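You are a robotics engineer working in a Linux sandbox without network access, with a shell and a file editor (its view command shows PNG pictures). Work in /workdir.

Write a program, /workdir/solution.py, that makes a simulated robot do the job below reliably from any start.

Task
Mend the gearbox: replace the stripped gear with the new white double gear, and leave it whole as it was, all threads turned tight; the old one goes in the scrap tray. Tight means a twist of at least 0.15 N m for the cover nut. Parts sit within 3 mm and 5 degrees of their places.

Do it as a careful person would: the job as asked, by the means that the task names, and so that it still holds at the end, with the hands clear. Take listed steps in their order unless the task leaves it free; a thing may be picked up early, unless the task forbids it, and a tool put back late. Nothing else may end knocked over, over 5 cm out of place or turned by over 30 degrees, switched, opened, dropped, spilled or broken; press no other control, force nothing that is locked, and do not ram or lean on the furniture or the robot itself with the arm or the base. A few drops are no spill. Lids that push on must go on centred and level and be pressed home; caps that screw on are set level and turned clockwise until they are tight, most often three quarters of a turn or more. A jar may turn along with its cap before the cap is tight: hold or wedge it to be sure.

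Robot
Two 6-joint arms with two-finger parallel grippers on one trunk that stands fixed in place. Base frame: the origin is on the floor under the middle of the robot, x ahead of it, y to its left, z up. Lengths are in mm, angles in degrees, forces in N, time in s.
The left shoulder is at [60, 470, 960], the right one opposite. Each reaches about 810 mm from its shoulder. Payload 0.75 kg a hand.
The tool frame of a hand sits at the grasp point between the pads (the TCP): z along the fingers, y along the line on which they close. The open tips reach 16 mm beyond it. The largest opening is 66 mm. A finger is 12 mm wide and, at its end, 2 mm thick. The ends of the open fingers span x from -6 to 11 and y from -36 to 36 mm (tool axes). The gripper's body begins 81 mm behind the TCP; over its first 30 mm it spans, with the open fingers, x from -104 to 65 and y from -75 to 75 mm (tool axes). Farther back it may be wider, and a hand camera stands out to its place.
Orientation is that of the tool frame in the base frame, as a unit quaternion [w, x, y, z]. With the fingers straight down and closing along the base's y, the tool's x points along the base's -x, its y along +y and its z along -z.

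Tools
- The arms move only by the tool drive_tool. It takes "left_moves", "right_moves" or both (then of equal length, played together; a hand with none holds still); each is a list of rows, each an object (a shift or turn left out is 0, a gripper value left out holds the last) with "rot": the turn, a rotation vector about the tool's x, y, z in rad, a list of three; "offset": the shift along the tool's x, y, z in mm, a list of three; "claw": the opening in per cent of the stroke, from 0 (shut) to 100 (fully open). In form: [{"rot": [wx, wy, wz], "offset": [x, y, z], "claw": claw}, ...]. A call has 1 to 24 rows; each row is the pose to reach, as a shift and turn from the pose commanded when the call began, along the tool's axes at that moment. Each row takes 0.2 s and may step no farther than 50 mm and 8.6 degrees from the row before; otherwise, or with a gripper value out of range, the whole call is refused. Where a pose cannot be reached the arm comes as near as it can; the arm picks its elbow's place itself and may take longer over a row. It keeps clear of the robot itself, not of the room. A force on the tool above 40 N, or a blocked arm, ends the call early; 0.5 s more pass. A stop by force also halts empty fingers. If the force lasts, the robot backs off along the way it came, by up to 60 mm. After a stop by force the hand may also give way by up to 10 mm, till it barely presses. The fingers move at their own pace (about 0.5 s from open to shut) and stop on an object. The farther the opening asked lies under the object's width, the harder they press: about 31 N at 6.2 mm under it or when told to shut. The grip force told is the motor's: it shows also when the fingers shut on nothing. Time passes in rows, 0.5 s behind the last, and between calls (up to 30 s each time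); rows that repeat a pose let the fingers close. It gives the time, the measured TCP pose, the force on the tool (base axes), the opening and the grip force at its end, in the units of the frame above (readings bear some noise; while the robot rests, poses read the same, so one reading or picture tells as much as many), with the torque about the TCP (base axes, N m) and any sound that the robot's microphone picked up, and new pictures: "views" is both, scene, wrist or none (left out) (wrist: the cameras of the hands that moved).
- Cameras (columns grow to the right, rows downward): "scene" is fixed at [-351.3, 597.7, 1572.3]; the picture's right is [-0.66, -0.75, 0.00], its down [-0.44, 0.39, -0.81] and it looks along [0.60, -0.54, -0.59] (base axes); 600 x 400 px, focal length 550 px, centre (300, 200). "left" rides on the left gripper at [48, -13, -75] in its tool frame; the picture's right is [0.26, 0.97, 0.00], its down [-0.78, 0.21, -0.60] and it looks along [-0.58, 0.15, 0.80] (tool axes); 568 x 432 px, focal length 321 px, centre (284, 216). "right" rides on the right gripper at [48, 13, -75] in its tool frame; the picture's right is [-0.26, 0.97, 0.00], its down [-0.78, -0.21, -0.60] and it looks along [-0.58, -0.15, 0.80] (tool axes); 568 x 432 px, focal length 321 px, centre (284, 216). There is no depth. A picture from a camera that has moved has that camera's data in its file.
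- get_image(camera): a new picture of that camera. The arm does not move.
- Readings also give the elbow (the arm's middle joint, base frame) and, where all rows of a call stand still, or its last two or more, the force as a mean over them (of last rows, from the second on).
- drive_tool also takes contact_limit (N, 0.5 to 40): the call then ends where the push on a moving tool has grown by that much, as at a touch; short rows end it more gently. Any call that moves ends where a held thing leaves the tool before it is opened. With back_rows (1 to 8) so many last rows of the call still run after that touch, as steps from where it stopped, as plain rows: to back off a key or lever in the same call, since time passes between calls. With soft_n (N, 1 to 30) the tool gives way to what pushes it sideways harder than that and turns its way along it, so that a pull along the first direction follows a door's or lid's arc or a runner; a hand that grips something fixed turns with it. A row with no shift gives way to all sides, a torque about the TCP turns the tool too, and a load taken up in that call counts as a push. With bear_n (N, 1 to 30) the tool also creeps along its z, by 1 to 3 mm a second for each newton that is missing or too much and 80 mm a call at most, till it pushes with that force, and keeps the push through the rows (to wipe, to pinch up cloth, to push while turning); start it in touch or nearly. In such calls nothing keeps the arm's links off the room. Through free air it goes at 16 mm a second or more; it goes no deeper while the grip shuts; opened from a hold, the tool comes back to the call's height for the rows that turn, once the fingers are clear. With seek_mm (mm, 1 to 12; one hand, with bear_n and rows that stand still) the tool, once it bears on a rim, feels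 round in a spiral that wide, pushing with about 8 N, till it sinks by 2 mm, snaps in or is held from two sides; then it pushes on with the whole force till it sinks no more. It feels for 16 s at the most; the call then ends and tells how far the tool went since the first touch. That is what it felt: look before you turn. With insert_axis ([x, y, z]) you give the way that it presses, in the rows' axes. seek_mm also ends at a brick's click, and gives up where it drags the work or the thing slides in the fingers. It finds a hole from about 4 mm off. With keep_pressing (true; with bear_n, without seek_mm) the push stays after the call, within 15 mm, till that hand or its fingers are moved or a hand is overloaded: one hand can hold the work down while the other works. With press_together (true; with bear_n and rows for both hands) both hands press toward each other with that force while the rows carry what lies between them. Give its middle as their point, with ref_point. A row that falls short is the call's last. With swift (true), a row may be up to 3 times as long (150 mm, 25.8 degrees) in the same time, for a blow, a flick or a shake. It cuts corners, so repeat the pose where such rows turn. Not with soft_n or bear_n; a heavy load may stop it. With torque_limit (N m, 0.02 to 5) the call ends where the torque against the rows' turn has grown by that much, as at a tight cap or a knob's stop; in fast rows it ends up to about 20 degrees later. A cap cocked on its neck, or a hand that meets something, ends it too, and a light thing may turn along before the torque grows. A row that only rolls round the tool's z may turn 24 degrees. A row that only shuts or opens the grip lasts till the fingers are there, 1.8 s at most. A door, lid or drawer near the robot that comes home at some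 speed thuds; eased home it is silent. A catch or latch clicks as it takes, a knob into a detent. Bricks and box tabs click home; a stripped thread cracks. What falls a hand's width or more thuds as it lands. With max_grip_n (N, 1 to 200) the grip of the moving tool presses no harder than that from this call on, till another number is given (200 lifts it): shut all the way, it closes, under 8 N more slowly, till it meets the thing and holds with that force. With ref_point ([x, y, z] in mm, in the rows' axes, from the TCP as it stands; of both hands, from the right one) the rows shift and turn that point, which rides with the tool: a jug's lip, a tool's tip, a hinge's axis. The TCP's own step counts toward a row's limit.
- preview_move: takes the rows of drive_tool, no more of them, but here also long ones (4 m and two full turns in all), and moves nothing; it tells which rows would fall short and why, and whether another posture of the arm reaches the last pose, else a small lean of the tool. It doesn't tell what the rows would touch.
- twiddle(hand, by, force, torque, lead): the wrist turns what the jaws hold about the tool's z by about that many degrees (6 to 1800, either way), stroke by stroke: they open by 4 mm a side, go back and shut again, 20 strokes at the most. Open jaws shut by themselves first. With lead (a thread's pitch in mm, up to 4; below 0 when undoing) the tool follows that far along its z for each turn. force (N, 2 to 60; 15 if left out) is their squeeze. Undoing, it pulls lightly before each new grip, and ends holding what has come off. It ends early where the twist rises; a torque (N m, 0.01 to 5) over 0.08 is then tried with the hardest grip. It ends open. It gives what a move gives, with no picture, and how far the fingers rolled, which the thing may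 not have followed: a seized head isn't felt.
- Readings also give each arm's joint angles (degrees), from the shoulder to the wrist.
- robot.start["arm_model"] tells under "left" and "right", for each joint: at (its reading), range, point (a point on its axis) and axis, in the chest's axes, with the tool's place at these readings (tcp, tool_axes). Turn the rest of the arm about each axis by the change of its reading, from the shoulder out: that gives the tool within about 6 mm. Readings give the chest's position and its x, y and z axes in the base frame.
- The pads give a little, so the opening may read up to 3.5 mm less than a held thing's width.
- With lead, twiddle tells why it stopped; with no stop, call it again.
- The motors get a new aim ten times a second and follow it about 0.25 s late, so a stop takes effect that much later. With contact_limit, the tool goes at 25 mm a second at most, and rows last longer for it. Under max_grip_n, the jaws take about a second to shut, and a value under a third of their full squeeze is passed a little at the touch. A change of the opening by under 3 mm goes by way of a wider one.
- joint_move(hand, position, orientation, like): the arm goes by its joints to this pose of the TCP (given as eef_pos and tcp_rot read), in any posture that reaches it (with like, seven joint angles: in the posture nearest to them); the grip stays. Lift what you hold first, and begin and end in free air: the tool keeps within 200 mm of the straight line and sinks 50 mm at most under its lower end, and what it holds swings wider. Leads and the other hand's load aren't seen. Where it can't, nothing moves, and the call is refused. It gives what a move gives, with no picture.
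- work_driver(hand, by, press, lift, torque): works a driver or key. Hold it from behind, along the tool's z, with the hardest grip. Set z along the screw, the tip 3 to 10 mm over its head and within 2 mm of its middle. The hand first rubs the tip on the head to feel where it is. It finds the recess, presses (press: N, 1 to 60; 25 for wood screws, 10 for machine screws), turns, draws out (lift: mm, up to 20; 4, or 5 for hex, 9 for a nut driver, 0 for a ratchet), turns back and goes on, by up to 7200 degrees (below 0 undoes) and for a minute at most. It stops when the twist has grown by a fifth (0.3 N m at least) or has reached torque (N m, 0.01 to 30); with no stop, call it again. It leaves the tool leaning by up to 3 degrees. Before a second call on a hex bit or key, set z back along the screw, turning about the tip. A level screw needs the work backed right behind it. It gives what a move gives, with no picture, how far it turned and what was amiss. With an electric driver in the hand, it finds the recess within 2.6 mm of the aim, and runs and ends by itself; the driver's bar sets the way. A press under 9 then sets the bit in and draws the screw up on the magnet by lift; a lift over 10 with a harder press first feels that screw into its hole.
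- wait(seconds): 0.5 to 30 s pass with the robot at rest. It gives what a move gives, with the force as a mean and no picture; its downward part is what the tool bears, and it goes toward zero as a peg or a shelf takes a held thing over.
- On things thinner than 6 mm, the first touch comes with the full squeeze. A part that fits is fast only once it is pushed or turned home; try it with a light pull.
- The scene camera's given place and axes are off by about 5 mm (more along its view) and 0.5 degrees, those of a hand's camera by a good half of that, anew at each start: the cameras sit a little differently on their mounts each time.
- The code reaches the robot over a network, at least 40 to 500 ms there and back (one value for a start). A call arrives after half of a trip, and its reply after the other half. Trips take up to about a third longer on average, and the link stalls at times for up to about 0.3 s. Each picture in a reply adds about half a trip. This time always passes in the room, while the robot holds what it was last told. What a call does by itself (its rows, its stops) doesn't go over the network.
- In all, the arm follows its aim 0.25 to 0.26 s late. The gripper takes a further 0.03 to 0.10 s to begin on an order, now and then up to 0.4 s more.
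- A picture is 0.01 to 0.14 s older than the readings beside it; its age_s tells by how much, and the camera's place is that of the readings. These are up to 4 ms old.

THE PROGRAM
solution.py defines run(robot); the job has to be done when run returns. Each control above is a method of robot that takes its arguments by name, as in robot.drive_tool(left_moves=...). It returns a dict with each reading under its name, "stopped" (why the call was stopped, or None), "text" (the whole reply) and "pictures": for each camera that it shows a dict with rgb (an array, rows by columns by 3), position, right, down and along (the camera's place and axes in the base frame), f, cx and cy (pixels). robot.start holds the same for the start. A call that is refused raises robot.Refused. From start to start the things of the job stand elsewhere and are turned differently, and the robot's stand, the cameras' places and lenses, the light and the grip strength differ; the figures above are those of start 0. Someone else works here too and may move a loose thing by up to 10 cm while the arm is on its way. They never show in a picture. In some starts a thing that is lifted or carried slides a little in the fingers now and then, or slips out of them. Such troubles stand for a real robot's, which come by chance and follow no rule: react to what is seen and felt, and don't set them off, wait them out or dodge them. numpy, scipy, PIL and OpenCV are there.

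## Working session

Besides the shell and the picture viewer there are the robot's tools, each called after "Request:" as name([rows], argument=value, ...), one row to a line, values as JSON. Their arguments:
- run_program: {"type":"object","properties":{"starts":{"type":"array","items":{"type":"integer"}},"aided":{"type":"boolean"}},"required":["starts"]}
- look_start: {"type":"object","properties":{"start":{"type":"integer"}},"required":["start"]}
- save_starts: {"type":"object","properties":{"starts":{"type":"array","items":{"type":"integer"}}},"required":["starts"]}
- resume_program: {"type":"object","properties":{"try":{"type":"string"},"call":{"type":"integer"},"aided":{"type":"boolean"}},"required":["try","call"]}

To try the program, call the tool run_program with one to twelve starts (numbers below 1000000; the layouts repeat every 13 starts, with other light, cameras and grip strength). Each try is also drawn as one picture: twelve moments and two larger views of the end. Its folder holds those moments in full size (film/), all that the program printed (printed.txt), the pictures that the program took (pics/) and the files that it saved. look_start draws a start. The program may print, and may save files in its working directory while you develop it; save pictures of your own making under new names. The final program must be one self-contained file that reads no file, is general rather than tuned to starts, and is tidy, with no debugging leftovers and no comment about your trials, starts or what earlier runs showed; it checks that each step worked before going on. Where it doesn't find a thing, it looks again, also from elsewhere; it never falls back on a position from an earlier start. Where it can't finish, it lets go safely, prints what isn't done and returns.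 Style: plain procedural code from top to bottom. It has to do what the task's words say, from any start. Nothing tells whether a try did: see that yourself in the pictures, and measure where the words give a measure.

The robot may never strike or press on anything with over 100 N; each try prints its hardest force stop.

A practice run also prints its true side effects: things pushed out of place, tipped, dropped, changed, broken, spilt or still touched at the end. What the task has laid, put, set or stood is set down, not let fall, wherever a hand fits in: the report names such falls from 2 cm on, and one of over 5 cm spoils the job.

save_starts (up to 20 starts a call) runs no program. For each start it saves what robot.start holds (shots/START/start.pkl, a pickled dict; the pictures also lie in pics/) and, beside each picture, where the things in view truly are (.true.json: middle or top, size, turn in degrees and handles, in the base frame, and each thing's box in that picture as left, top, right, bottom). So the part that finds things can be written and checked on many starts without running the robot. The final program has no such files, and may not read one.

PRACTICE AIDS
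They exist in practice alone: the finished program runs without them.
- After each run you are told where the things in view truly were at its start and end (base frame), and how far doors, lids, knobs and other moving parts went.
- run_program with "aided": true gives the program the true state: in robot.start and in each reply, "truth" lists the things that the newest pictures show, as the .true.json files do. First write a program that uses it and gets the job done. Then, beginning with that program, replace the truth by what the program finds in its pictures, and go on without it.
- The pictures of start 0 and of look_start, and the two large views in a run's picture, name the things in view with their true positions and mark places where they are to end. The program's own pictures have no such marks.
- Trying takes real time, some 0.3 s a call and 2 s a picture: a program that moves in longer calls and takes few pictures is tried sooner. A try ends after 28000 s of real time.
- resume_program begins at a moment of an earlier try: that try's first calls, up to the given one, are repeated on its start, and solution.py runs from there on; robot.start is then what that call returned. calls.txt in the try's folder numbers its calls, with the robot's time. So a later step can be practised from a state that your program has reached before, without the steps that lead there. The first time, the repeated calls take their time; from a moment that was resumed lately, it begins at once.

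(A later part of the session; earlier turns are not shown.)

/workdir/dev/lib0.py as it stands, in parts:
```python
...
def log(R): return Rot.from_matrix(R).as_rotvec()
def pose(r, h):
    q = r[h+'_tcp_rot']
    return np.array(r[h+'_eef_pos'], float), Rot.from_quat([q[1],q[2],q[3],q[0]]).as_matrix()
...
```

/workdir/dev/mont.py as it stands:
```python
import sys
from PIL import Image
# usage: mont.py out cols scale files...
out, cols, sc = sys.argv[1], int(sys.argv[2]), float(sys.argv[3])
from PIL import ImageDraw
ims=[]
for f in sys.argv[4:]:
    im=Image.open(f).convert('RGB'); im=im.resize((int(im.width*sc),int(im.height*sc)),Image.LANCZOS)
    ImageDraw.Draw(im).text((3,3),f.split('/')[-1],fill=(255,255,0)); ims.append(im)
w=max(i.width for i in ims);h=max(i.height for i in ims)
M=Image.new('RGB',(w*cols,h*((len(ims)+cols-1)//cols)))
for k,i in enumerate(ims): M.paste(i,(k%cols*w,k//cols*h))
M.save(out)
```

View /workdir/pics/m.png

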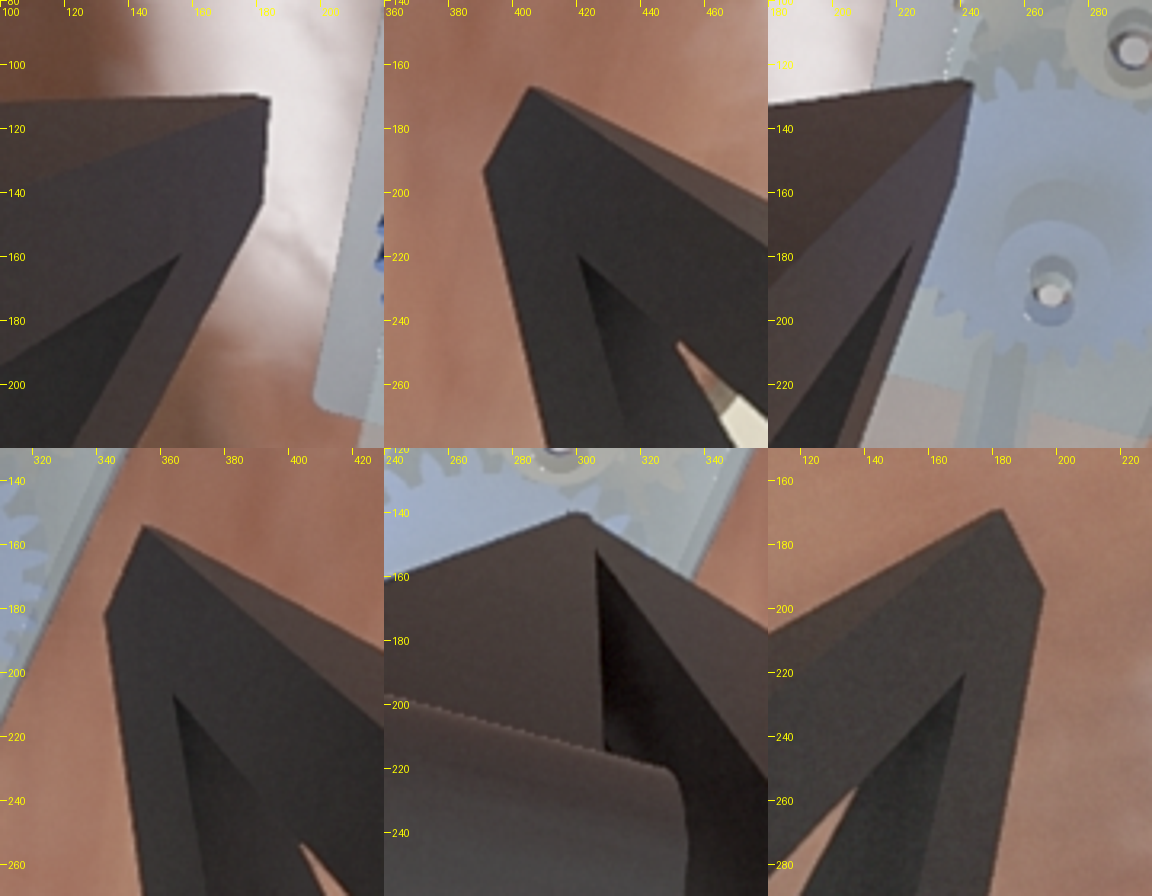

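Request:
save_starts(starts=[13,14,15,16,17,18,19,20,21,22,23,24,25,26,27,28,29,30,31,32])

```text
shots/13: start.pkl, pics/000_scene.true.json, pics/000_right.true.json, pics/000_left.true.json
shots/14: start.pkl, pics/000_scene.true.json, pics/000_right.true.json, pics/000_left.true.json
shots/15: start.pkl, pics/000_scene.true.json, pics/000_right.true.json, pics/000_left.true.json
shots/16: start.pkl, pics/000_scene.true.json, pics/000_right.true.json, pics/000_left.true.json
shots/17: start.pkl, pics/000_scene.true.json, pics/000_right.true.json, pics/000_left.true.json
shots/18: start.pkl, pics/000_scene.true.json, pics/000_right.true.json, pics/000_left.true.json
shots/19: start.pkl, pics/000_scene.true.json, pics/000_right.true.json, pics/000_left.true.json
shots/20: start.pkl, pics/000_scene.true.json, pics/000_right.true.json, pics/000_left.true.json
shots/21: start.pkl, pics/000_scene.true.json, pics/000_right.true.json, pics/000_left.true.json
shots/22: start.pkl, pics/000_scene.true.json, pics/000_right.true.json, pics/000_left.true.json
shots/23: start.pkl, pics/000_scene.true.json, pics/000_right.true.json, pics/000_left.true.json
shots/24: start.pkl, pics/000_scene.true.json, pics/000_right.true.json, pics/000_left.true.json
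shots/25: start.pkl, pics/000_scene.true.json, pics/000_right.true.json, pics/000_left.true.json
shots/26: start.pkl, pics/000_scene.true.json, pics/000_right.true.json, pics/000_left.true.json
shots/27: start.pkl, pics/000_scene.true.json, pics/000_right.true.json, pics/000_left.true.json
shots/28: start.pkl, pics/000_scene.true.json, pics/000_right.true.json, pics/000_left.true.json
shots/29: start.pkl, pics/000_scene.true.json, pics/000_right.true.json, pics/000_left.true.json
shots/30: start.pkl, pics/000_scene.true.json, pics/000_right.true.json, pics/000_left.true.json
shots/31: start.pkl, pics/000_scene.true.json, pics/000_right.true.json, pics/000_left.true.json
shots/32: start.pkl, pics/000_scene.true.json, pics/000_right.true.json, pics/000_left.true.json
```

```bash
cd /workdir; cat > dev/an4.py <<'E'
import sys,pickle,json; sys.path.insert(0,'dev')
from lib0 import *
import cv2
from scipy.ndimage import map_coordinates, gaussian_filter
# polylines for left cam in start 4
PL=[np.array([(104,112),(183,109.7),(182,143),(142,218.)]),np.array([(478,202.5),(406,166.5),(391,192),(410,278.)])]
def corners(img,poly):
    g=np.sqrt(img.astype(float).max(2)+5); g=gaussian_filter(g,.6)
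    segs=[]
    cen=poly.mean(0)
    for a,b in zip(poly[:-1],poly[1:]):
        t=(b-a)/np.linalg.norm(b-a); n=np.array([t[1],-t[0]]); n*=np.sign(n@((a+b)/2-cen))
        segs.append((a+np.linspace(.2,.85,14)[:,None]*(b-a),n))
    P=np.vstack([s[0] for s in segs]); N=np.vstack([np.tile(s[1],(14,1)) for s in segs])
    def at(Q): return map_coordinates(g,[Q[...,1],Q[...,0]],order=1,mode='nearest')
    sh=np.stack(np.meshgrid(np.arange(-28,29),np.arange(-28,29)),-1).reshape(-1,1,2)
    sc=np.clip(at(P+sh+2*N)-at(P+sh-2*N),-1,2).mean(1)-.2*at(P+sh-4*N).mean(1); s=sh[sc.argmax(),0]
    lines=[]
    for pts,n in segs:
        o=np.arange(-4,4.01,.1); Q=(pts+s)[:,None]+o[:,None]*n
        d=at(Q+.7*n)-at(Q-.7*n); q=Q[np.arange(14),d.argmax(1)]
        l=cv2.fitLine(q.astype(np.float32),cv2.DIST_L1,0,.01,.01).ravel(); nn=np.array([l[1],-l[0]]); lines.append(np.r_[nn,-nn@l[2:]])
    c=[np.cross(lines[i],lines[i+1]) for i in (0,1)]
    return [x[:2]/x[2] for x in c],lines
if __name__=='__main__':
  out={'left':[],'right':[]}
  for s in range(33):
    st=pickle.load(open(f'shots/{s}/start.pkl','rb'))
    for h in ('left','right'):
        c=st['pictures'][h]; p,R=pose(st,h); Rc=R.T@np.array([c['right'],c['down'],c['along']]).T; t=R.T@(c['position']-p)
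        X=[]
        for poly in PL:
            poly=poly+[-4,9]
            if h=='right': poly=poly*[-1,1]+[567,0]
            for uv in corners(c['rgb'],poly)[0]:
                d=Rc@np.r_[(uv+.5-[284,216])/321.1,1]; X.append((t+d*(16-t[2])/d[2])[:2])
        X=np.array(X); out[h].append(X.ravel())
        if s<8: print(s,h,st[h+'_width'],X.ravel(),t)
  for h in out: o=np.array(out[h]); print(h,np.median(o,0),o.mean(0),o.std(0))
E
python3 dev/an4.py
```

```text
0 left 66.0 [  6.96 -33.97  -3.77 -33.89   6.76  34.91  -4.03  34.93] [ 47.72 -12.5  -74.23]
0 right 66.0 [  8.11  30.76  -1.83  30.79   8.   -33.55  -2.   -33.61] [ 48.27  12.8  -74.97]
1 left 65.9 [  7.39 -30.19  -2.81 -30.07   7.03  35.2   -3.31  35.33] [ 49.07 -12.   -74.11]
1 right 65.9 [  7.74  30.71  -1.97  30.72   7.42 -31.67  -2.26 -31.78] [ 48.7   12.65 -74.84]
2 left 66.0 [  7.76 -33.84  -1.84 -33.22   7.05  35.03  -3.53  34.93] [ 47.97 -12.25 -74.19]
2 right 66.0 [  8.64  31.41  -1.6   31.48   8.3  -34.72  -2.24 -34.68] [ 49.07  12.45 -74.79]
3 left 66.0 [ 11.14 -32.46   0.89 -32.32  11.23  32.91   0.73  33.1 ] [ 48.57 -12.2  -74.21]
3 right 66.0 [  8.55  31.86  -2.15  31.73   8.22 -35.22  -2.08 -35.16] [ 48.52  12.89 -75.12]
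4 left 66.0 [ 13.07 -31.2    2.55 -31.1   12.75  37.11   2.09  37.19] [ 48.89 -12.   -74.01]
4 right 66.0 [ 10.01  36.22  -0.09  35.94   9.75 -30.96  -0.53 -30.89] [ 48.27  12.54 -75.  ]
5 left 66.0 [ 11.34 -31.65   1.   -31.64  10.89  33.21   0.53  33.15] [ 48.95 -13.15 -74.29]
5 right 66.0 [  9.08  34.35  -1.34  34.41   8.37 -31.97  -1.88 -32.  ] [ 48.12  12.3  -74.81]
6 left 66.0 [  9.51 -36.03  -1.5  -36.07   8.93  36.34  -2.17  36.22] [ 47.57 -13.35 -74.46]
6 right 66.0 [ 11.58  34.67   0.21  34.97  11.24 -32.08   1.   -32.13] [ 48.02  13.19 -75.22]
7 left 65.9 [  8.04 -30.51  -2.32 -30.36   7.92  32.86  -1.98  33.01] [ 48.3  -12.01 -74.27]
7 right 65.9 [ 10.58  33.04   0.14  33.09   9.69 -33.45  -0.59 -33.38] [ 48.58  12.54 -75.  ]
left [  8.88 -32.3   -1.5  -32.19   8.84  33.21  -1.77  33.15] [  8.92 -32.33  -1.45 -32.29   8.6   33.21  -1.66  33.26] [2.87 1.7  3.   1.66 2.96 1.72 3.   1.73]
right [  9.08  33.04  -1.34  32.88   8.62 -32.53  -1.85 -32.47] [  9.22  32.96  -1.1   32.85   8.86 -32.85  -1.37 -32.86] [1.81 2.04 2.02 2.06 1.69 1.78 1.71 1.76]
```

```bash
cd /workdir; cat > dev/core.py <<'E'
import cv2
import numpy as np
from scipy.ndimage import gaussian_filter, gaussian_filter1d, map_coordinates
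from scipy.spatial.transform import Rotation

TABLE = 720.0
DOWN = np.diag([-1.0, 1.0, -1.0])
STATE = {}


# ---------------------------------------------------------------- geometry

def turn(vector):
    return Rotation.from_rotvec(vector).as_matrix()


def turn_vector(R):
    return Rotation.from_matrix(R).as_rotvec()


def frame(p=(0, 0, 0), R=np.eye(3)):
    T = np.eye(4)
    T[:3, :3], T[:3, 3] = R, p
    return T


def shift(x=0.0, y=0.0, z=0.0):
    return frame((x, y, z))


def spin(degrees):
    return frame(R=turn([0, 0, np.radians(degrees)]))


def inv(T):
    return np.linalg.inv(T)


def apply(T, points):
    return np.asarray(points, float) @ T[:3, :3].T + T[:3, 3]


def step(x):
    return frame(x[:3], turn(x[3:]))


def unstep(T):
    return np.r_[T[:3, 3], turn_vector(T[:3, :3])]


def heading(T):
    return np.degrees(np.arctan2(T[1, 0], T[0, 0]))


def wrap(degrees, period=360.0):
    return (degrees + period / 2) % period - period / 2


def read_pose(reply, hand):
    w, x, y, z = reply[hand + "_tcp_rot"]
    return frame(reply[hand + "_eef_pos"], Rotation.from_quat([x, y, z, w]).as_matrix())


# ---------------------------------------------------------------- pictures

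def make_view(picture):
    axes = np.array([picture["right"], picture["down"], picture["along"]]).T
    rgb = np.asarray(picture["rgb"], float)
    smooth = gaussian_filter(rgb, (0.6, 0.6, 0))
    return {"pose": frame(picture["position"], Rotation.from_matrix(axes).as_matrix()),
            "f": picture["f"], "centre": np.array([picture["cx"], picture["cy"]]) - 0.5, "rgb": smooth,
            "light": np.log(smooth.mean(2) + 25),
            "red": 2.5 * (smooth[..., 0] - smooth[..., 2]) / (smooth[..., 0] + smooth[..., 2] + 40),
            "free": np.ones(rgb.shape[:2], np.uint8)}


def project(view, points):
    c = apply(inv(view["pose"]), points)
    return c[..., :2] / np.maximum(c[..., 2:], 1.0) * view["f"] + view["centre"]


def sample(image, pixels, outside=0.0):
    return map_coordinates(image, [pixels[..., 1], pixels[..., 0]], order=1, cval=outside, output=float)


def finger_points(width, side):
    shape = np.array([[9, 0, 16], [-1.4, 0, 16], [9, 2, 16], [-1.4, 2, 16], [15, 0, -40], [-17, 0, -40],
                      [17, 24, -40], [-17, 24, -40], [17, 0, -62], [-30, 0, -62], [17, 34, -62], [-30, 34, -62.0]])
    return (shape + [0, width / 2, 0]) * [1, side, 1]


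def hide(view, points, margin=3):
    hull = cv2.convexHull(np.clip(project(view, points), -3000, 3000).astype(np.int32))
    cv2.fillConvexPoly(view["free"], hull, 0)
    cv2.polylines(view["free"], [hull], True, 0, 2 * margin)
E
cat > dev/an5.py <<'E'
import sys,pickle,json; sys.path.insert(0,'dev')
from core import *
from an4 import corners, PL
from scipy.optimize import least_squares
np.set_printoptions(precision=2,suppress=True,linewidth=200)
# calibrate camera shift from corners, then fit the 3D silhouette lines of the fingers
obs=[]
for s in range(33):
    st=pickle.load(open(f'shots/{s}/start.pkl','rb'))
    for h in ('left','right'):
        v=make_view(st['pictures'][h]); v['pose']=inv(read_pose(st,h))@v['pose']
        uv=[];X=[];LN=[]
        for poly,side in zip(PL,(-1,1)):
            poly=poly+[-4,9]
            if h=='right': poly=poly*[-1,1]+[567,0]; side=-side
            c,l=corners(st['pictures'][h]['rgb'],poly); uv+=c; X+=[[9,side*33,16],[-1.4,side*33,16]]; LN.append((side,l))
        uv=np.array(uv);X=np.array(X)
        r=least_squares(lambda d:(project(v,X-d)-uv).ravel(),np.zeros(3)); 
        if np.abs(r.fun).max()<1.5: obs.append((h,v,r.x,LN))
        print(s,h,r.x,np.abs(r.fun).max().round(2)) if s<6 else 0
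D=np.array([o[2] for o in obs]); print(len(obs),D.mean(0),D.std(0))
# inner-face lower edge (in plane y=33): x at z=-15 ; upper outer edge
for k,name in ((2,'lower'),(0,'upper')):
    def res(x):
        out=[]
        for h,v,d,LN in obs:
            for side,l in LN:
                P=np.array([[x[0],side*(33+x[1]),16],[x[2],side*(33+x[3]),0]]); q=project(v,P-d); out+=list(q@l[k][:2]+l[k][2])
        return np.array(out)
    r=least_squares(res,[0,0,0,0.],loss='soft_l1'); print(name,r.x,np.median(np.abs(r.fun)))
E
python3 dev/an5.py
```

```text
0 left [0.41 0.07 3.7 ] 0.44
0 right [ 1.92  1.76 -2.38] 0.48
1 left [ 2.17 -2.67 -0.89] 0.66
1 right [ 3.71  1.23 -5.25] 0.63
2 left [-0.17 -0.15  3.11] 3.06
2 right [0.43 1.56 0.14] 0.89
3 left [-1.81 -0.42 -0.83] 0.35
3 right [-0.    1.47  1.34] 0.55
4 left [-5.19 -2.46  2.97] 0.84
4 right [-1.6  -2.76  1.29] 1.06
5 left [-1.38 -0.98 -1.65] 0.86
5 right [ 0.01 -1.31  0.42] 1.24
56 [ 0.45 -0.18 -0.65] [2.48 1.56 3.01]
lower [-1.32 -0.05 -7.02  1.5 ] 0.20226899547270705
upper [ 8.31  2.23 11.66  8.75] 0.32909457393625985
```

```bash
cd /workdir; python3 - <<'E'
s=open('dev/core.py').read()
s=s[:s.index('def finger_points')]
s+='''def finger_points(width, side):
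    shape = np.array([[9, 0, 16], [-1.4, 0, 16], [8.3, 2.2, 16], [-1.4, 2, 16], [17, 0, -40], [-18, 0, -40],
                      [20, 25, -40], [-18, 25, -40], [20, 0, -58], [-26, 0, -58], [22, 34, -58], [-26, 34, -58.0]])
    return (shape + [0, width / 2, 0]) * [1, side, 1]


def hide(view, points, margin=3):
    hull = cv2.convexHull(np.clip(project(view, points), -3000, 3000).astype(np.int32))
    cv2.fillConvexPoly(view["free"], hull, 0)
    cv2.polylines(view["free"], [hull], True, 0, 2 * margin)


# ---------------------------------------------------------------- edge models
# An edge point is a row: place (3), direction (3; the body lies to its left seen from above), how much
# lighter and how much redder the outside is expected to be (0, 0: any contrast).

DARK, BRIGHT, GREY, ANY = (1, 0), (-1, 0), (0, 1), (0, 0)


def edges(points, directions, look):
    points = np.asarray(points, float)
    return np.c_[points, np.broadcast_to(directions, points.shape), np.tile(look, (len(points), 1))]


def line(a, b, look, spacing=3.0):
    a, b = np.array(a, float), np.array(b, float)
    length = np.linalg.norm(b - a)
    count = max(2, int(length / spacing))
    return edges(a + np.outer((np.arange(count) + 0.5) / count, b - a), (b - a) / length, look)


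def circle(x, y, z, radius, look, count=24, first=0.0, span=2 * np.pi):
    a = first + span * (np.arange(count) + 0.5) / count
    out = np.c_[np.cos(a), np.sin(a), 0 * a]
    return edges(out * radius + [x, y, z], np.cross([0, 0, 1], out), look)


def rectangle(half_x, half_y, z, corner, look):
    x, y = half_x - corner, half_y - corner
    return np.vstack([line((half_x, -y, z), (half_x, y, z), look), line((x, half_y, z), (-x, half_y, z), look),
                      line((-half_x, y, z), (-half_x, -y, z), look), line((-x, -half_y, z), (x, -half_y, z), look)])


def cylinder(eye, x, y, radius, bottom, top, outline, rim, count=12):
    """The outline of an upright cylinder as seen from the eye, and the near rim of its top."""
    toward = np.arctan2(eye[1] - y, eye[0] - x)
    half = np.arccos(min(1.0, radius / np.hypot(eye[0] - x, eye[1] - y)))
    parts = [circle(x, y, top, radius, outline, count, toward + half, 2 * np.pi - 2 * half)]
    if half > 0.5:
        parts += [circle(x, y, top, radius, rim, count, toward - half, 2 * half),
                  circle(x, y, bottom, radius, outline, count, toward - half, 2 * half)]
        for side, (a, b) in ((1, (bottom, top)), (-1, (top, bottom))):
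            u, v = x + radius * np.cos(toward + side * half), y + radius * np.sin(toward + side * half)
            parts.append(line((u, v, a), (u, v, b), outline))
    return np.vstack(parts)


def unhidden(model, eye, solids):
    """Drops the edge points that lie behind one of the upright cylinders (x, y, radius, bottom, top)."""
    P = model[:, :3]
    keep = np.ones(len(P), bool)
    for x, y, radius, bottom, top in solids:
        for z in np.linspace(bottom, top, int((top - bottom) / 2) + 2):
            hit = P[:, :2] + (eye[:2] - P[:, :2]) * ((z - P[:, 2]) / (eye[2] - P[:, 2]))[:, None]
            keep &= (P[:, 2] > z - 0.5) | (np.hypot(hit[:, 0] - x, hit[:, 1] - y) > radius)
    return model[keep]


def edge_profiles(view, T, model, reach):
    """Edge strength across each visible edge point, and how the point moves across with the body's pose."""
    P = model[:, :3]
    at = project(view, apply(T, P))
    along = project(view, apply(T, P + 0.5 * model[:, 3:6])) - at
    length = np.linalg.norm(along, axis=1)
    seen = (sample(view["free"], at) > 0.9) & (length > 0.3 * np.median(length))
    model, P, at, along = model[seen], P[seen], at[seen], along[seen] / length[seen, None]
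    across = np.c_[-along[:, 1], along[:, 0]]
    offsets = np.arange(-reach, reach + 0.01, 0.5)
    spots = at[:, None] + np.arange(-reach - 1, reach + 1.01, 0.5)[:, None] * across[:, None]
    rise = []
    for name in ("light", "red"):
        value = sum(sample(view[name], spots + k * along[:, None]) for k in (-1, 0, 1)) / 3
        rise.append(value[:, 4:] - value[:, :-4])
    free = sample(view["free"], spots) > 0.9
    look = model[:, 6:8]
    strength = np.where(look.any(1)[:, None], look[:, :1] * rise[0] + look[:, 1:] * rise[1], np.hypot(*rise))
    strength = np.maximum(strength, 0) * (free[:, 4:] & free[:, :-4])
    size = [0.1] * 3 + [0.001] * 3
    slopes = [((project(view, apply(T @ step(np.eye(6)[k] * size[k]), P)) - at) * across).sum(1) / size[k]
              for k in range(6)]
    return offsets, strength, np.array(slopes).T, model


def fit(view, T, build, spread):
    """Fits an edge model to a picture. build(eye) gives the model; spread is the doubt about T in the body's axes
    (mm and degrees). Returns the pose, the share of the visible points that lie on an edge, and their number."""
    sigma = np.r_[spread[:3], np.radians(spread[3:])]
    guess = T
    scale = view["f"] / np.linalg.norm(T[:3, 3] - view["pose"][:3, 3])
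    reach = int(np.clip(2.5 * scale * max(spread[:2]) + 4, 6, 45))
    offsets, strength, slopes, model = edge_profiles(view, T, build(apply(inv(T), view["pose"][:3, 3])), reach)
    if len(slopes) < 12:
        return T, 0.0, 0
    gain = gaussian_filter1d(strength / (strength + 0.08), 1.5, axis=1)
    gain -= gain.mean(1, keepdims=True)
    random = np.random.default_rng(0)
    tries = random.normal(size=(3000, 6)) * sigma
    for _ in range(7):
        index = np.clip(np.rint(2 * (tries @ slopes.T + reach)).astype(int), 0, len(offsets) - 1)
        score = gain[np.arange(len(slopes)), index].sum(1) - 0.5 * ((tries / sigma) ** 2).sum(1)
        best = tries[np.argsort(-score)[:40]]
        mixed = best[random.integers(40, size=(3, 1000))]
        tries = np.vstack([best, mixed[0] + 0.5 * (mixed[1] - mixed[2])])
    T = T @ step(best[0])
    for tolerance in (2.5, 1.8, 1.2, 1.0):
        offsets, strength, slopes, model = edge_profiles(view, T, build(apply(inv(T), view["pose"][:3, 3])), 5)
        if len(slopes) < 12:
            return guess, 0.0, 0
        inner = strength[:, 1:-1]
        peaks = (inner >= strength[:, :-2]) & (inner > strength[:, 2:])
        bend = np.minimum(strength[:, :-2] - 2 * inner + strength[:, 2:], -1e-9)
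        places = offsets[1:-1] + 0.25 * np.clip((strength[:, :-2] - strength[:, 2:]) / bend, -2, 2)
        worth = peaks * inner ** 2 / (inner ** 2 + 0.05 ** 2)
        x, before = np.zeros(6), unstep(inv(guess) @ T)
        for _ in range(5):
            weight = worth * np.exp(-0.5 * ((places - (slopes @ x)[:, None]) / tolerance) ** 2)
            pick = np.arange(len(slopes)), weight.argmax(1)
            weighted = slopes.T * weight[pick] / 0.8 ** 2
            x = np.linalg.solve(weighted @ slopes + np.diag(sigma ** -2.0), weighted @ places[pick] - before / sigma ** 2)
        T = T @ step(x)
    STATE["last_fit"] = (model, weight[pick], np.linalg.inv(weighted @ slopes + np.diag(sigma ** -2.0)))
    return T, float(weight[pick].mean()), len(slopes)
'''
open('dev/core.py','w').write(s)
E
cat > dev/models.py <<'E'


# Gearbox frame: origin in the middle of the plate's top, x toward the blue gear's end, z up.
PLATE = 45.0
STUD_X, MIDDLE_X, BLUE_X, PINION_X = 76.0, -6.0, 32.0, -44.0


def nut_edges(eye, x=0.0, z=0.0):
    return np.vstack([cylinder(eye, x, 0, 10.8, z + 4, z + 14, DARK, BRIGHT, 16), circle(x, 0, z + 14, 3.4, DARK, 10)])


def box_edges(eye, parts):
    model = [rectangle(88, 36, 0, 4, GREY)]
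    solids = [(PINION_X, 0, 14, 1, 13)]
    for x in (STUD_X, -STUD_X):
        solids.append((x, 0, 4.5, 0, 37))
        if ("nut", x) in parts:
            model.append(nut_edges(eye, x, 45))
            solids.append((x, 0, 10.2, 49, 59))
    if "cover" in parts:
        model.append(rectangle(88, 22, 45, 8, ANY))
    if "middle" in parts:
        model.append(circle(MIDDLE_X, 0, 36, 9, ANY))
        solids += [(MIDDLE_X, 0, 28, 1, 11)]
    if "blue" in parts:
        model.append(circle(BLUE_X, 0, 36, 9, ANY))
        solids += [(BLUE_X, 0, 28, 12, 22)]
    return unhidden(np.vstack(model), eye, solids)


def finger_edges(width):
    model = []
    for side in (1, -1):
        corners = (np.array([[11.66, 8.75, 0], [8.31, 2.23, 16], [9, 0, 16], [-1.4, 0, 16], [-6, 0, 0]]) + [0, width / 2, 0]) * [1, side, 1]
        for a, b in ((0, 1), (2, 3), (3, 4)):
            model.append(line(*corners[[a, b][::side]], DARK, 1.0))
    return np.vstack(model)


def calibrate(picture, reply, hand):
    view = make_view(picture)
    tool = read_pose(reply, hand)
    T, share, _ = fit(view, tool, lambda eye: finger_edges(reply[hand + "_width"]), (3, 3, 3, 0.1, 0.1, 0.1))
    return inv(T) @ view["pose"], share


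def hand_view(picture, reply, hand, mount):
    view = make_view(picture)
    tool = read_pose(reply, hand)
    view["pose"] = tool @ mount
    for side in (1, -1):
        hide(view, apply(tool, finger_points(reply[hand + "_width"], side)))
    return view
E
cat > dev/draw.py <<'E'
def overlay(view, T, sc=2, model=None, w=None):
    im=(255*(view['rgb']/255)**.8).astype(np.uint8).copy(); im[view['free']==0]=im[view['free']==0]//2+np.array([0,0,50],np.uint8)
    im=cv2.resize(im,None,fx=sc,fy=sc,interpolation=cv2.INTER_CUBIC)
    if model is None: model,w=STATE['last_fit'][:2]
    if w is None: w=np.ones(len(model))
    for q,k in zip((project(view,apply(T,model[:,:3]))+.5)*sc,w):
        cv2.circle(im,tuple(int(a) for a in q),1,(0,255,0) if k>.4 else (255,0,0),-1)
    return im
def sheet(ims,cols,path):
    h=max(i.shape[0] for i in ims); w=max(i.shape[1] for i in ims)
    M=np.zeros((h*((len(ims)+cols-1)//cols),w*cols,3),np.uint8)
    for k,i in enumerate(ims): M[k//cols*h:k//cols*h+i.shape[0],k%cols*w:k%cols*w+i.shape[1]]=i
    cv2.imwrite(path,M[...,::-1])
E
cat > dev/an6.py <<'E'
import pickle,time
for f in ('core','models','draw'): exec(open(f'dev/{f}.py').read())
np.set_printoptions(precision=2,suppress=True,linewidth=200)
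for s in range(8):
    st=pickle.load(open(f'shots/{s}/start.pkl','rb'))
    for h in ('left','right'):
        m,sh=calibrate(st['pictures'][h],st,h); print(s,h,m[:3,3]-(inv(read_pose(st,h))@make_view(st['pictures'][h])['pose'])[:3,3],sh)
st=pickle.load(open(f'shots/4/start.pkl','rb')); h='left'
m,sh=calibrate(st['pictures'][h],st,h)
L=pickle.load(open('runs/004_start4/log.pkl','rb'))
B=shift(313,183.6,765)@spin(-107.8); ims=[]
for tag,r,S in L:
    if h in r['pictures']:
        v=hand_view(r['pictures'][h],r,h,m); t=time.time()
        T,sh,n=fit(v,B,lambda e:box_edges(e,{('nut',76),('nut',-76),'cover','middle','blue'}),(6,6,4,3,3,3))
        x=unstep(T@inv(B)); print(r[h+'_eef_pos'],T[:3,3]-B[:3,3],np.degrees(x[3:]),round(sh,2),n,round(time.time()-t,2),np.sqrt(np.diag(STATE['last_fit'][2]))*[1,1,1,57,57,57]); ims.append(overlay(v,T)[:620])
sheet(ims[:4],2,'pics/m.png')
E
python3 dev/an6.py
```

```text
0 left [0.3  0.02 4.08] 0.7967183207563683
0 right [ 1.81  1.75 -1.82] 0.7132289563992393
1 left [ 1.9  -2.67 -0.29] 0.787523013026297
1 right [ 3.49  1.23 -4.55] 0.7704195408555566
2 left [-0.27  0.01  4.02] 0.7092888354566113
2 right [0.22 1.51 0.58] 0.78292786333804
3 left [-2.08 -0.42 -0.41] 0.7385315461451898
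3 right [-0.08  1.54  1.7 ] 0.807895045986991
4 left [-5.32 -2.59  3.21] 0.8427299542429982
4 right [-1.54 -2.71  1.79] 0.781072709025838
5 left [-1.63 -0.98 -1.39] 0.8007917179335022
5 right [-0.17 -1.33  0.93] 0.7549262281555802
6 left [-3.72  1.06  8.24] 0.7525890749110614
6 right [-3.01 -1.49  1.72] 0.7412639198689823
7 left [ 2.5  -1.83 -3.19] 0.737777521904849
7 right [-1.76  0.03  1.17] 0.7733414590358987
[312.6, 188.2, 940.3] [ 9.28 -1.69 -0.99] [ 0.89 -3.05 -2.03] 0.77 410 0.09 [0.07 0.06 0.14 0.07 0.13 0.04]
[317.4, 182.2, 903.9] [ 7.46 -1.49 -1.92] [ 0.63 -3.79 -2.03] 0.65 389 0.07 [0.06 0.06 0.11 0.07 0.11 0.04]
[316.9, 183.1, 864.6] [ 4.85 -2.5  -2.42] [ 0.73 -2.7  -2.52] 0.64 326 0.07 [0.04 0.05 0.08 0.07 0.1  0.04]
[312.5, 188.3, 886.7] [ 5.43 -2.47 -1.5 ] [ 0.45 -2.39 -2.85] 0.77 305 0.05 [0.15 0.05 0.2  0.08 0.14 0.05]
[315.8, 184.4, 863.9] [ 4.3  -2.28 -1.38] [ 0.78 -1.98 -2.86] 0.69 297 0.06 [0.14 0.05 0.16 0.07 0.12 0.05]
[315.4, 184.8, 861.2] [ 4.1  -2.52 -0.81] [ 0.77 -2.   -2.83] 0.75 248 0.05 [0.14 0.05 0.16 0.07 0.13 0.05]
[315.1, 184.8, 861.0] [ 4.22 -1.94 -0.83] [ 1.6  -2.31 -2.53] 0.78 118 0.03 [0.31 0.05 0.24 0.09 0.49 0.12]
[246.5, 205.9, 814.1] [-5.46 -3.52 -1.33] [-0.   -0.62 -3.79] 0.58 236 0.05 [0.18 0.18 0.08 0.13 0.1  0.16]
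```

View /workdir/pics/m.png

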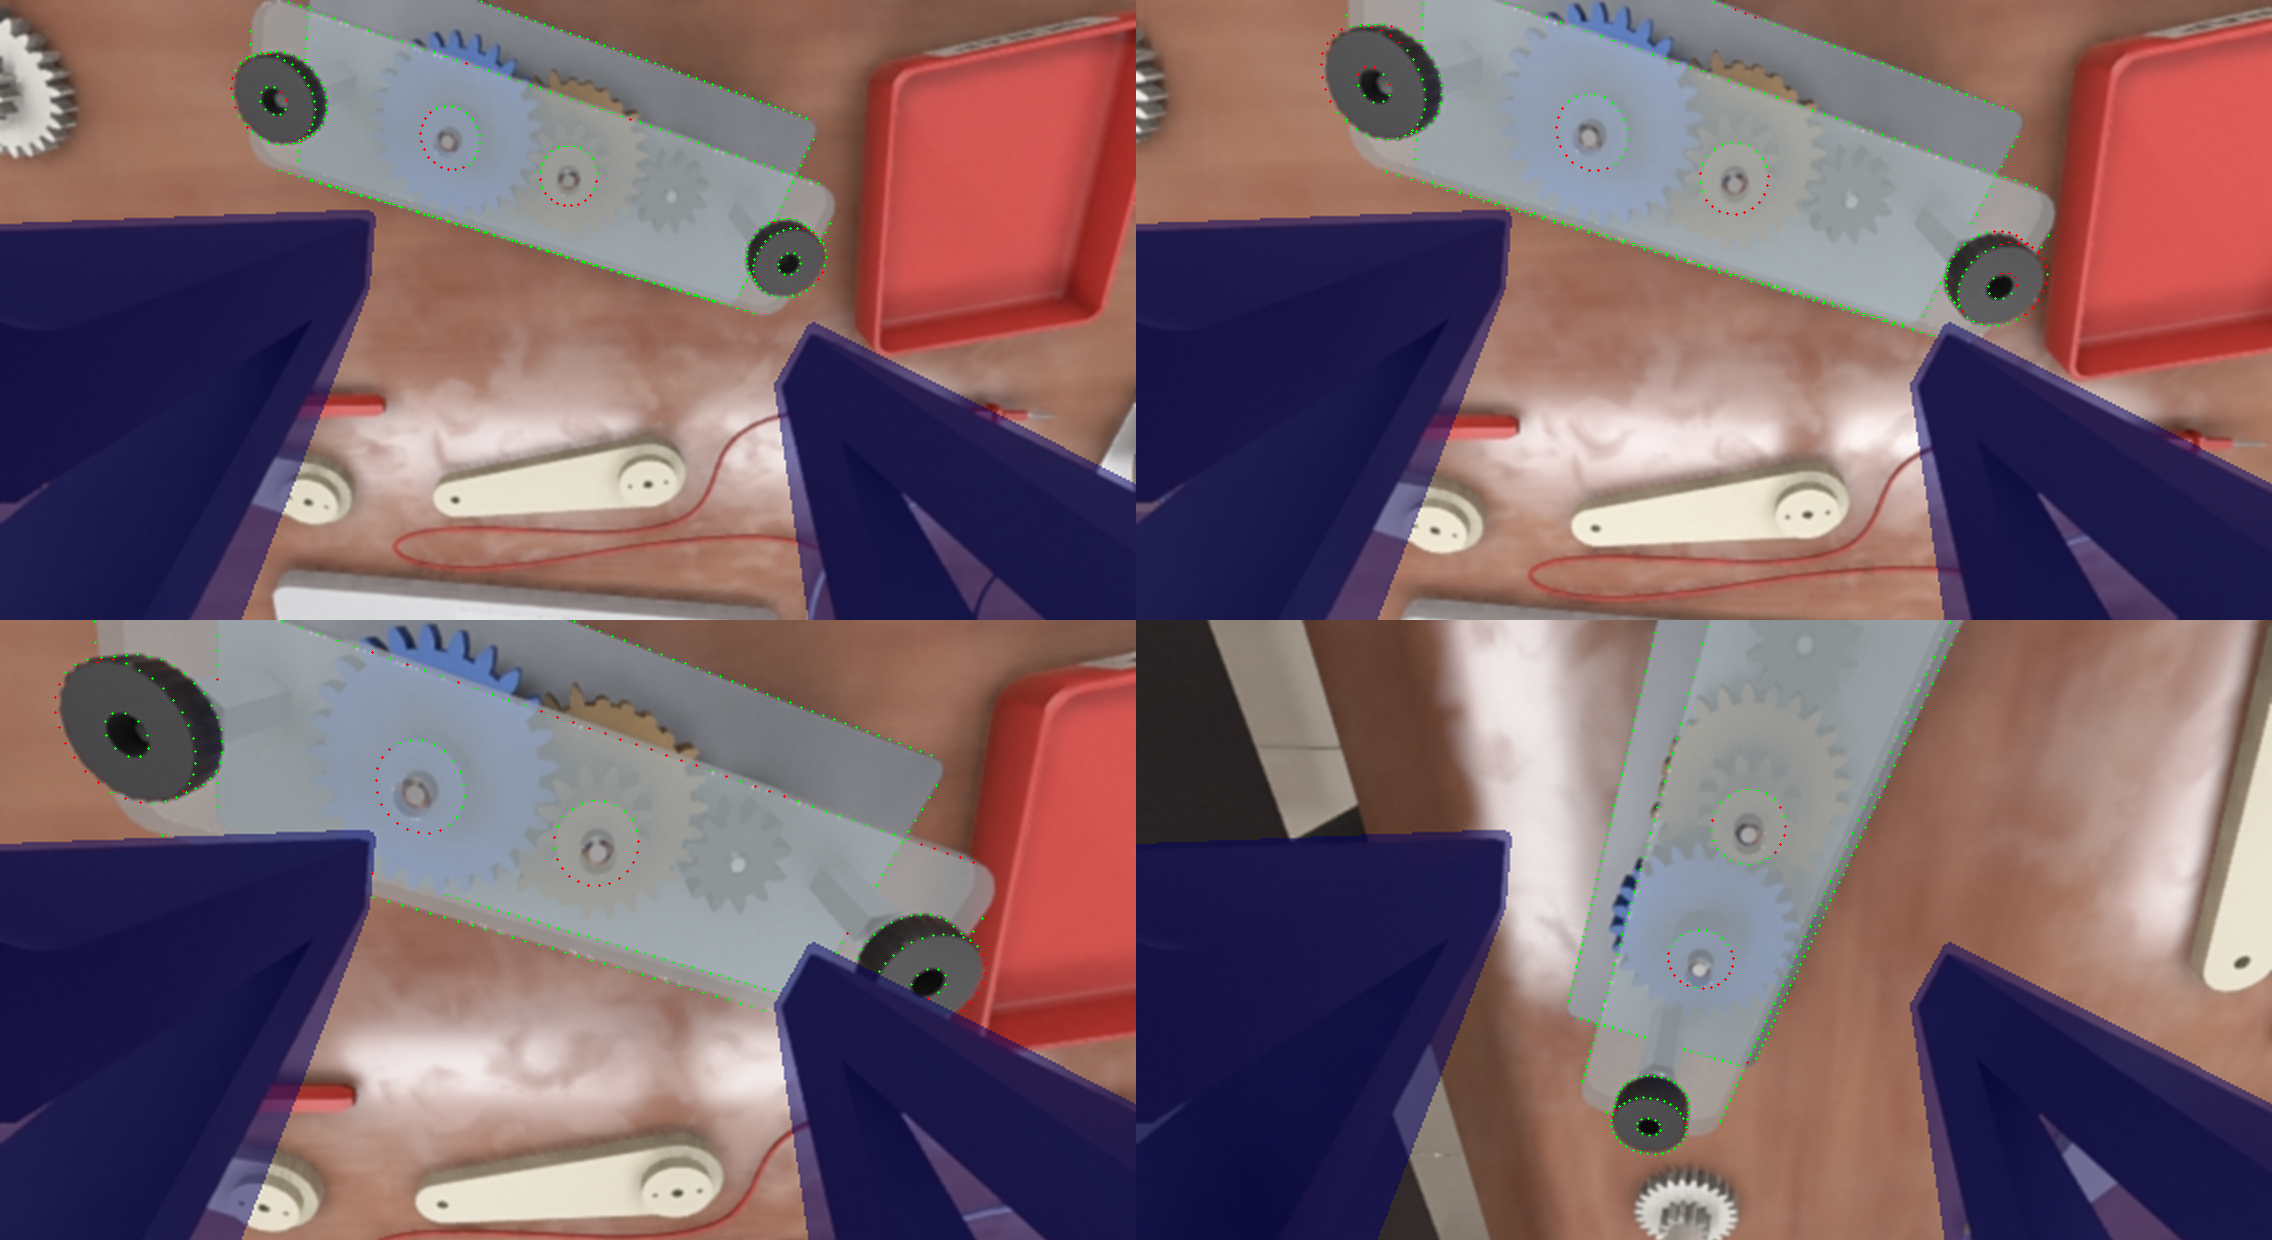

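```bash
cd /workdir; cat > dev/motion0.py <<'E'

import pickle
np.set_printoptions(precision=2, suppress=True, linewidth=200)
LOG = []
def begin(robot, mounts=None):
    STATE['robot'] = robot; STATE['reply'] = robot.start
    for h in ('left', 'right'):
        STATE[h] = {'aim': read_pose(robot.start, h), 'lag': np.zeros(6)}
        STATE[h]['mount'] = mounts[h] if mounts else calibrate(robot.start['pictures'][h], robot.start, h)[0]
def dump(): pickle.dump((LOG, {h: STATE[h] for h in ('left', 'right')}), open('log.pkl', 'wb'))
def note(tag, h, r):
    STATE['reply'] = r; LOG.append((tag, h, r, STATE[h]['aim']))
    T = read_pose(r, h); e = unstep(T @ inv(STATE[h]['aim']))
    extra = [l for l in r['text'].split('\n') if not l.startswith(('time_s', 'left_', 'right_', 'chest', 'pictures')) and 'joints allow' not in l]
    print('%3d %-8s %s t=%.0f' % (len(LOG), tag, h[0], r['time_s']), T[:3, 3], 'off', T[:3, 3] - STATE[h]['aim'][:3, 3], np.degrees(e[3:]), 'F', r[h + '_wrist_force'], r[h+'_torque'][2], 'w', r[h + '_width'], r[h + '_grasp_force'], r['stopped'] or '', extra or '')
    return r
def here(h): return read_pose(STATE['reply'], h)
def move(h, *goals, claw=None, pace=25., hold=0, tag='move', resync=False, **kw):
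    start = STATE[h]['aim']; path = []; a = start
    for b in goals:
        d = unstep(inv(a) @ b); n = int(max(1, np.ceil(np.linalg.norm(d[:3]) / pace), np.ceil(np.degrees(np.linalg.norm(d[3:])) / 8)))
        path += [a @ step(d * k / n) for k in range(1, n + 1)]; a = b
    path += [a] * hold
    while path:
        part, path = path[:24], path[24:]
        rows = []
        for T in part:
            d = unstep(inv(STATE[h]['aim']) @ T); rows.append({'offset': d[:3].tolist(), 'rot': d[3:].tolist()})
            if claw is not None: rows[-1]['claw'] = claw
        r = STATE['robot'].drive_tool(**{h + '_moves': rows}, **kw); STATE[h]['aim'] = part[-1]
        note(tag, h, r)
        if r['stopped'] or resync or 'out of reach' in r['text']:
            STATE[h]['aim'] = here(h); break
    return r
def lagged(h, goal):
    lag = STATE[h]['lag']; return frame(goal[:3, 3] + lag[:3], turn(lag[3:]) @ goal[:3, :3])
def settle(h, goal, tries=3, tol=1.0, **kw):
    for k in range(tries):
        aim = lagged(h, goal)
        r = move(h, shift(z=30) @ aim, aim, pace=15 if k else 25, tag='settle', **kw)
        T = here(h); STATE[h]['lag'] = np.r_[aim[:3, 3] - T[:3, 3], turn_vector(aim[:3, :3] @ T[:3, :3].T)]
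        e = T[:3, 3] - goal[:3, 3]; print('        err', e)
        if np.hypot(*e[:2]) < tol and abs(e[2]) < 3: break
    return r
def look(h):
    pic = STATE['robot'].get_image(camera=h); r = dict(STATE['reply']); r['pictures'] = pic['pictures']; r['truth'] = pic.get('truth'); LOG.append(('look', h, r, STATE[h]['aim']))
    return hand_view(pic['pictures'][h], r, h, STATE[h]['mount'])
def truth(*names):
    r = STATE['robot'].get_image(camera='scene')
    print('   truth', [(t['name'], t['centre'], t['yaw'], t['tilt']) for t in r['truth'] if t['name'] in names and 'centre' in t])
def thing(name): return [t for t in STATE['robot'].start['truth'] if t['name'] == name and 'centre' in t]
def twiddle(h, **kw):
    r = STATE['robot'].twiddle(hand=h, **kw); note('twiddle', h, r); STATE[h]['aim'] = here(h); return r
def refit(h, B, parts, spread=(4, 4, 3, 1.5, 1.5, 1.5)):
    T, sh, n = fit(look(h), B, lambda e: box_edges(e, parts), spread)
    print('   fit', T[:3, 3], np.degrees(turn_vector(T[:3, :3] @ spin(-heading(T))[:3, :3]))[:2], round(heading(T), 2), round(sh, 2), n); return T
FLIP = frame(R=DOWN)
E
cat > dev/ex4.py <<'E'
def run(robot):
  try:
    begin(robot); h = 'left'
    fr = thing('gearbox frame')[0]; B = shift(*fr['centre'][:2], 765) @ spin(fr['yaw'])
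    parts = {('nut', 76), ('nut', -76), 'cover', 'middle', 'blue'}
    move('right', frame([250, -250, 1000], DOWN))
    settle(h, B @ shift(-95, 0, 130) @ FLIP, tries=1)
    B = refit(h, B, parts, (6, 6, 4, 3, 3, 3))
    settle(h, B @ shift(-76, 0, 90) @ FLIP, claw=60)
    B = refit(h, B, parts)
    settle(h, B @ shift(-76, 0, 64) @ FLIP)
    B = refit(h, B, parts)
    move(h, STATE[h]['aim'], claw=0, hold=4); look(h)
    move(h, shift(0, 20, 0) @ STATE[h]['aim'], pace=2, contact_limit=25); truth('gearbox frame'); look(h)
    move(h, shift(0, -20, 0) @ STATE[h]['aim'], pace=2, contact_limit=25); truth('gearbox frame')
  finally: dump()
E
cat dev/core.py dev/models.py dev/motion0.py dev/ex4.py > solution.py
```

```text
(no output)
```

Request:
run_program(starts=[4], aided=true)

```text
start 4: the program ran to its end; ended at 23 s after 18 calls; force stops 0; side effects: gb nut0 is still touched; picture: runs/008_start4/film.png
truly, at the start (base frame, mm): gearbox frame middle [313.0, 184.0, 769.0], turned -108.0 degrees; pinion middle [327.0, 226.0, 772.0], turned -108.0 degrees; white double gear middle [291.0, -39.0, 737.0], turned 156.0 degrees; blue gear middle [303.0, 153.0, 789.0], turned -108.0 degrees; gearbox cover middle [313.0, 184.0, 806.0], turned -108.0 degrees; cover nut middle [336.0, 256.0, 817.0], turned -108.0 degrees; cover nut middle [290.0, 111.0, 817.0], turned -108.0 degrees; stripped gear middle [316.0, 189.0, 783.0], turned -108.0 degrees; scrap tray top [342.0, 367.0, 724.0], turned -80.0 degrees; insulated screwdriver middle [444.0, 17.0, 726.0], turned 180.0 degrees; short link middle [489.0, 9.0, 728.0], turned -110.0 degrees; circuit board middle [470.0, -140.0, 726.0], turned -85.0 degrees; long link middle [497.0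, 180.0, 728.0], turned -82.0 degrees; scrap tray middle [342.0, 367.0, 734.0], turned -80.0 degrees; cross screwdriver middle [580.0, -180.0, 735.0], turned -86.0 degrees; printed wheel middle [472.0, 498.0, 760.0], turned to 0.0 degrees (shut 0.0, open 360.0)
truly, at the end (base frame, mm): gearbox frame middle [337.0, 191.0, 769.0], turned -92.0 degrees; pinion middle [339.0, 235.0, 772.0], turned -92.0 degrees; white double gear middle [291.0, -39.0, 737.0], turned 156.0 degrees; blue gear middle [337.0, 159.0, 789.0], turned -92.0 degrees; gearbox cover middle [337.0, 191.0, 806.0], turned -92.0 degrees; cover nut middle [339.0, 267.0, 817.0], turned -107.0 degrees; cover nut middle [335.0, 115.0, 817.0], turned -92.0 degrees; stripped gear middle [339.0, 197.0, 783.0], turned -91.0 degrees; scrap tray top [342.0, 367.0, 724.0], turned -80.0 degrees; scrap tray middle [342.0, 367.0, 734.0], turned -80.0 degrees; test probe middle [454.0, 390.0, 726.0], turned -90.0 degrees; long link middle [497.0, 180.0, 728.0], turned -82.0 degrees; red meter lead middle [540.0, 235.0, 726.0]; insulated screwdriver middle [444.0, 17.0, 726.0], turned 180.0 degrees; short link middle [489.0, 9.0, 728.0], turned -110.0 degrees; space bar middle [676.0, 181.0, 739.0], slid to -0.0 (shut 0.0, open 2.0)
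truly, parts that move: printed wheel turns from 0 (shut) to 360 (open) degrees: 0 at the start, 0 to 0 on the way, 0 at the end; space bar slides from 0 (shut) to 2 (open) mm: -0 at the start, -0 to -0 on the way, -0 at the end
  1 move     r t=3 [ 252.7 -247.4  999.1] off [ 2.7  2.6 -0.9] [0.46 0.   0.  ] F [3.5, 4.9, 1.4] -0.05 w 66.0 0.0  
  2 settle   l t=7 [345.8 274.6 899.5] off [3.44 0.25 4.5 ] [ 0.08 -0.51  0.34] F [1.3, 0.4, 2.2] 0.01 w 66.0 0.1  
        err [3.44 0.25 4.5 ]
   fit [315.78 185.55 760.2 ] [ 1.16 -2.3 ] -110.2 0.79 444
  4 settle   l t=8 [339.7 254.1 852.6] off [ 4.75 -0.67  4.5 ] [ 0.05 -0.21  0.04] F [1.2, -0.1, 2.2] 0.04 w 39.9 0.1  
        err [ 1.31 -0.92 -0.  ]
  5 settle   l t=10 [336.8 254.8 851.9] off [ 3.15 -0.89  3.8 ] [ 0.   -0.5  -0.19] F [1.0, -0.9, 2.7] 0.02 w 39.9 0.1  
        err [-1.59 -0.22 -0.7 ]
  6 settle   l t=11 [338.4 255.5 852.6] off [ 3.16 -0.42  3.8 ] [ 0.07 -0.56 -0.17] F [-0.7, -1.3, 3.5] 0.03 w 39.9 0.2  
        err [ 0.01  0.48 -0.  ]
   fit [313.6  182.66 762.  ] [ 0.74 -2.41] -110.64 0.78 375
  8 settle   l t=13 [338.9 252.8 828.1] off [ 4.36 -0.54  3.91] [-0.   -0.33 -0.12] F [1.4, -0.3, 2.7] -0.01 w 39.9 0.1  
        err [ 1.2  -0.12  0.12]
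  9 settle   l t=14 [336.5 253.  829. ] off [ 3.17 -0.46  4.93] [ 0.09 -0.55  0.03] F [0.9, -0.8, 2.6] 0.0 w 39.9 0.1  
        err [-1.2   0.08  1.02]
 10 settle   l t=15 [338.  252.2 825.9] off [ 3.47 -1.19  2.84] [-0.07 -0.38 -0.07] F [0.9, -1.3, 2.1] 0.01 w 39.9 0.0  
        err [ 0.3  -0.72 -2.08]
   fit [312.   181.72 761.88] [ 0.51 -2.12] -110.77 0.75 354
 12 move     l t=17 [336.4 252.6 825.7] off [ 1.87 -0.79  2.64] [ 0.03 -0.32 -0.07] F [-2.6, -0.1, 14.4] -0.01 w 21.1 23.3  
 14 move     l t=20 [338.3 263.  826.1] off [  3.77 -10.39   3.04] [-1.22 -0.76  0.8 ] F [8.9, -13.7, 5.8] 0.29 w 21.1 22.6  
   truth [('gearbox frame', [334.0, 190.0, 770.0], -94.0, 1)]
 16 move     l t=23 [339.7 263.2 826.1] off [5.17 9.81 3.04] [ 0.54 -0.66  0.35] F [-2.2, 12.0, 3.9] 0.04 w 21.1 23.0  
   truth [('gearbox frame', [337.0, 191.0, 769.0], -92.0, 0)]
```

```bash
cd /workdir; ls runs/008_start4/pics/*.png | xargs -n1 basename | tr '\n' ' '; cd runs/008_start4/pics; python3 /workdir/dev/mont.py /workdir/pics/m.png 3 0.9 $(ls 0*_left.png | tail -n +2) $(ls 0*_scene.png | tail -n 1)
```

```text
000_left.png 000_right.png 000_scene.png 004_left.png 008_left.png 013_left.png 015_left.png 018_scene.png 019_left.png 021_scene.png 
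```

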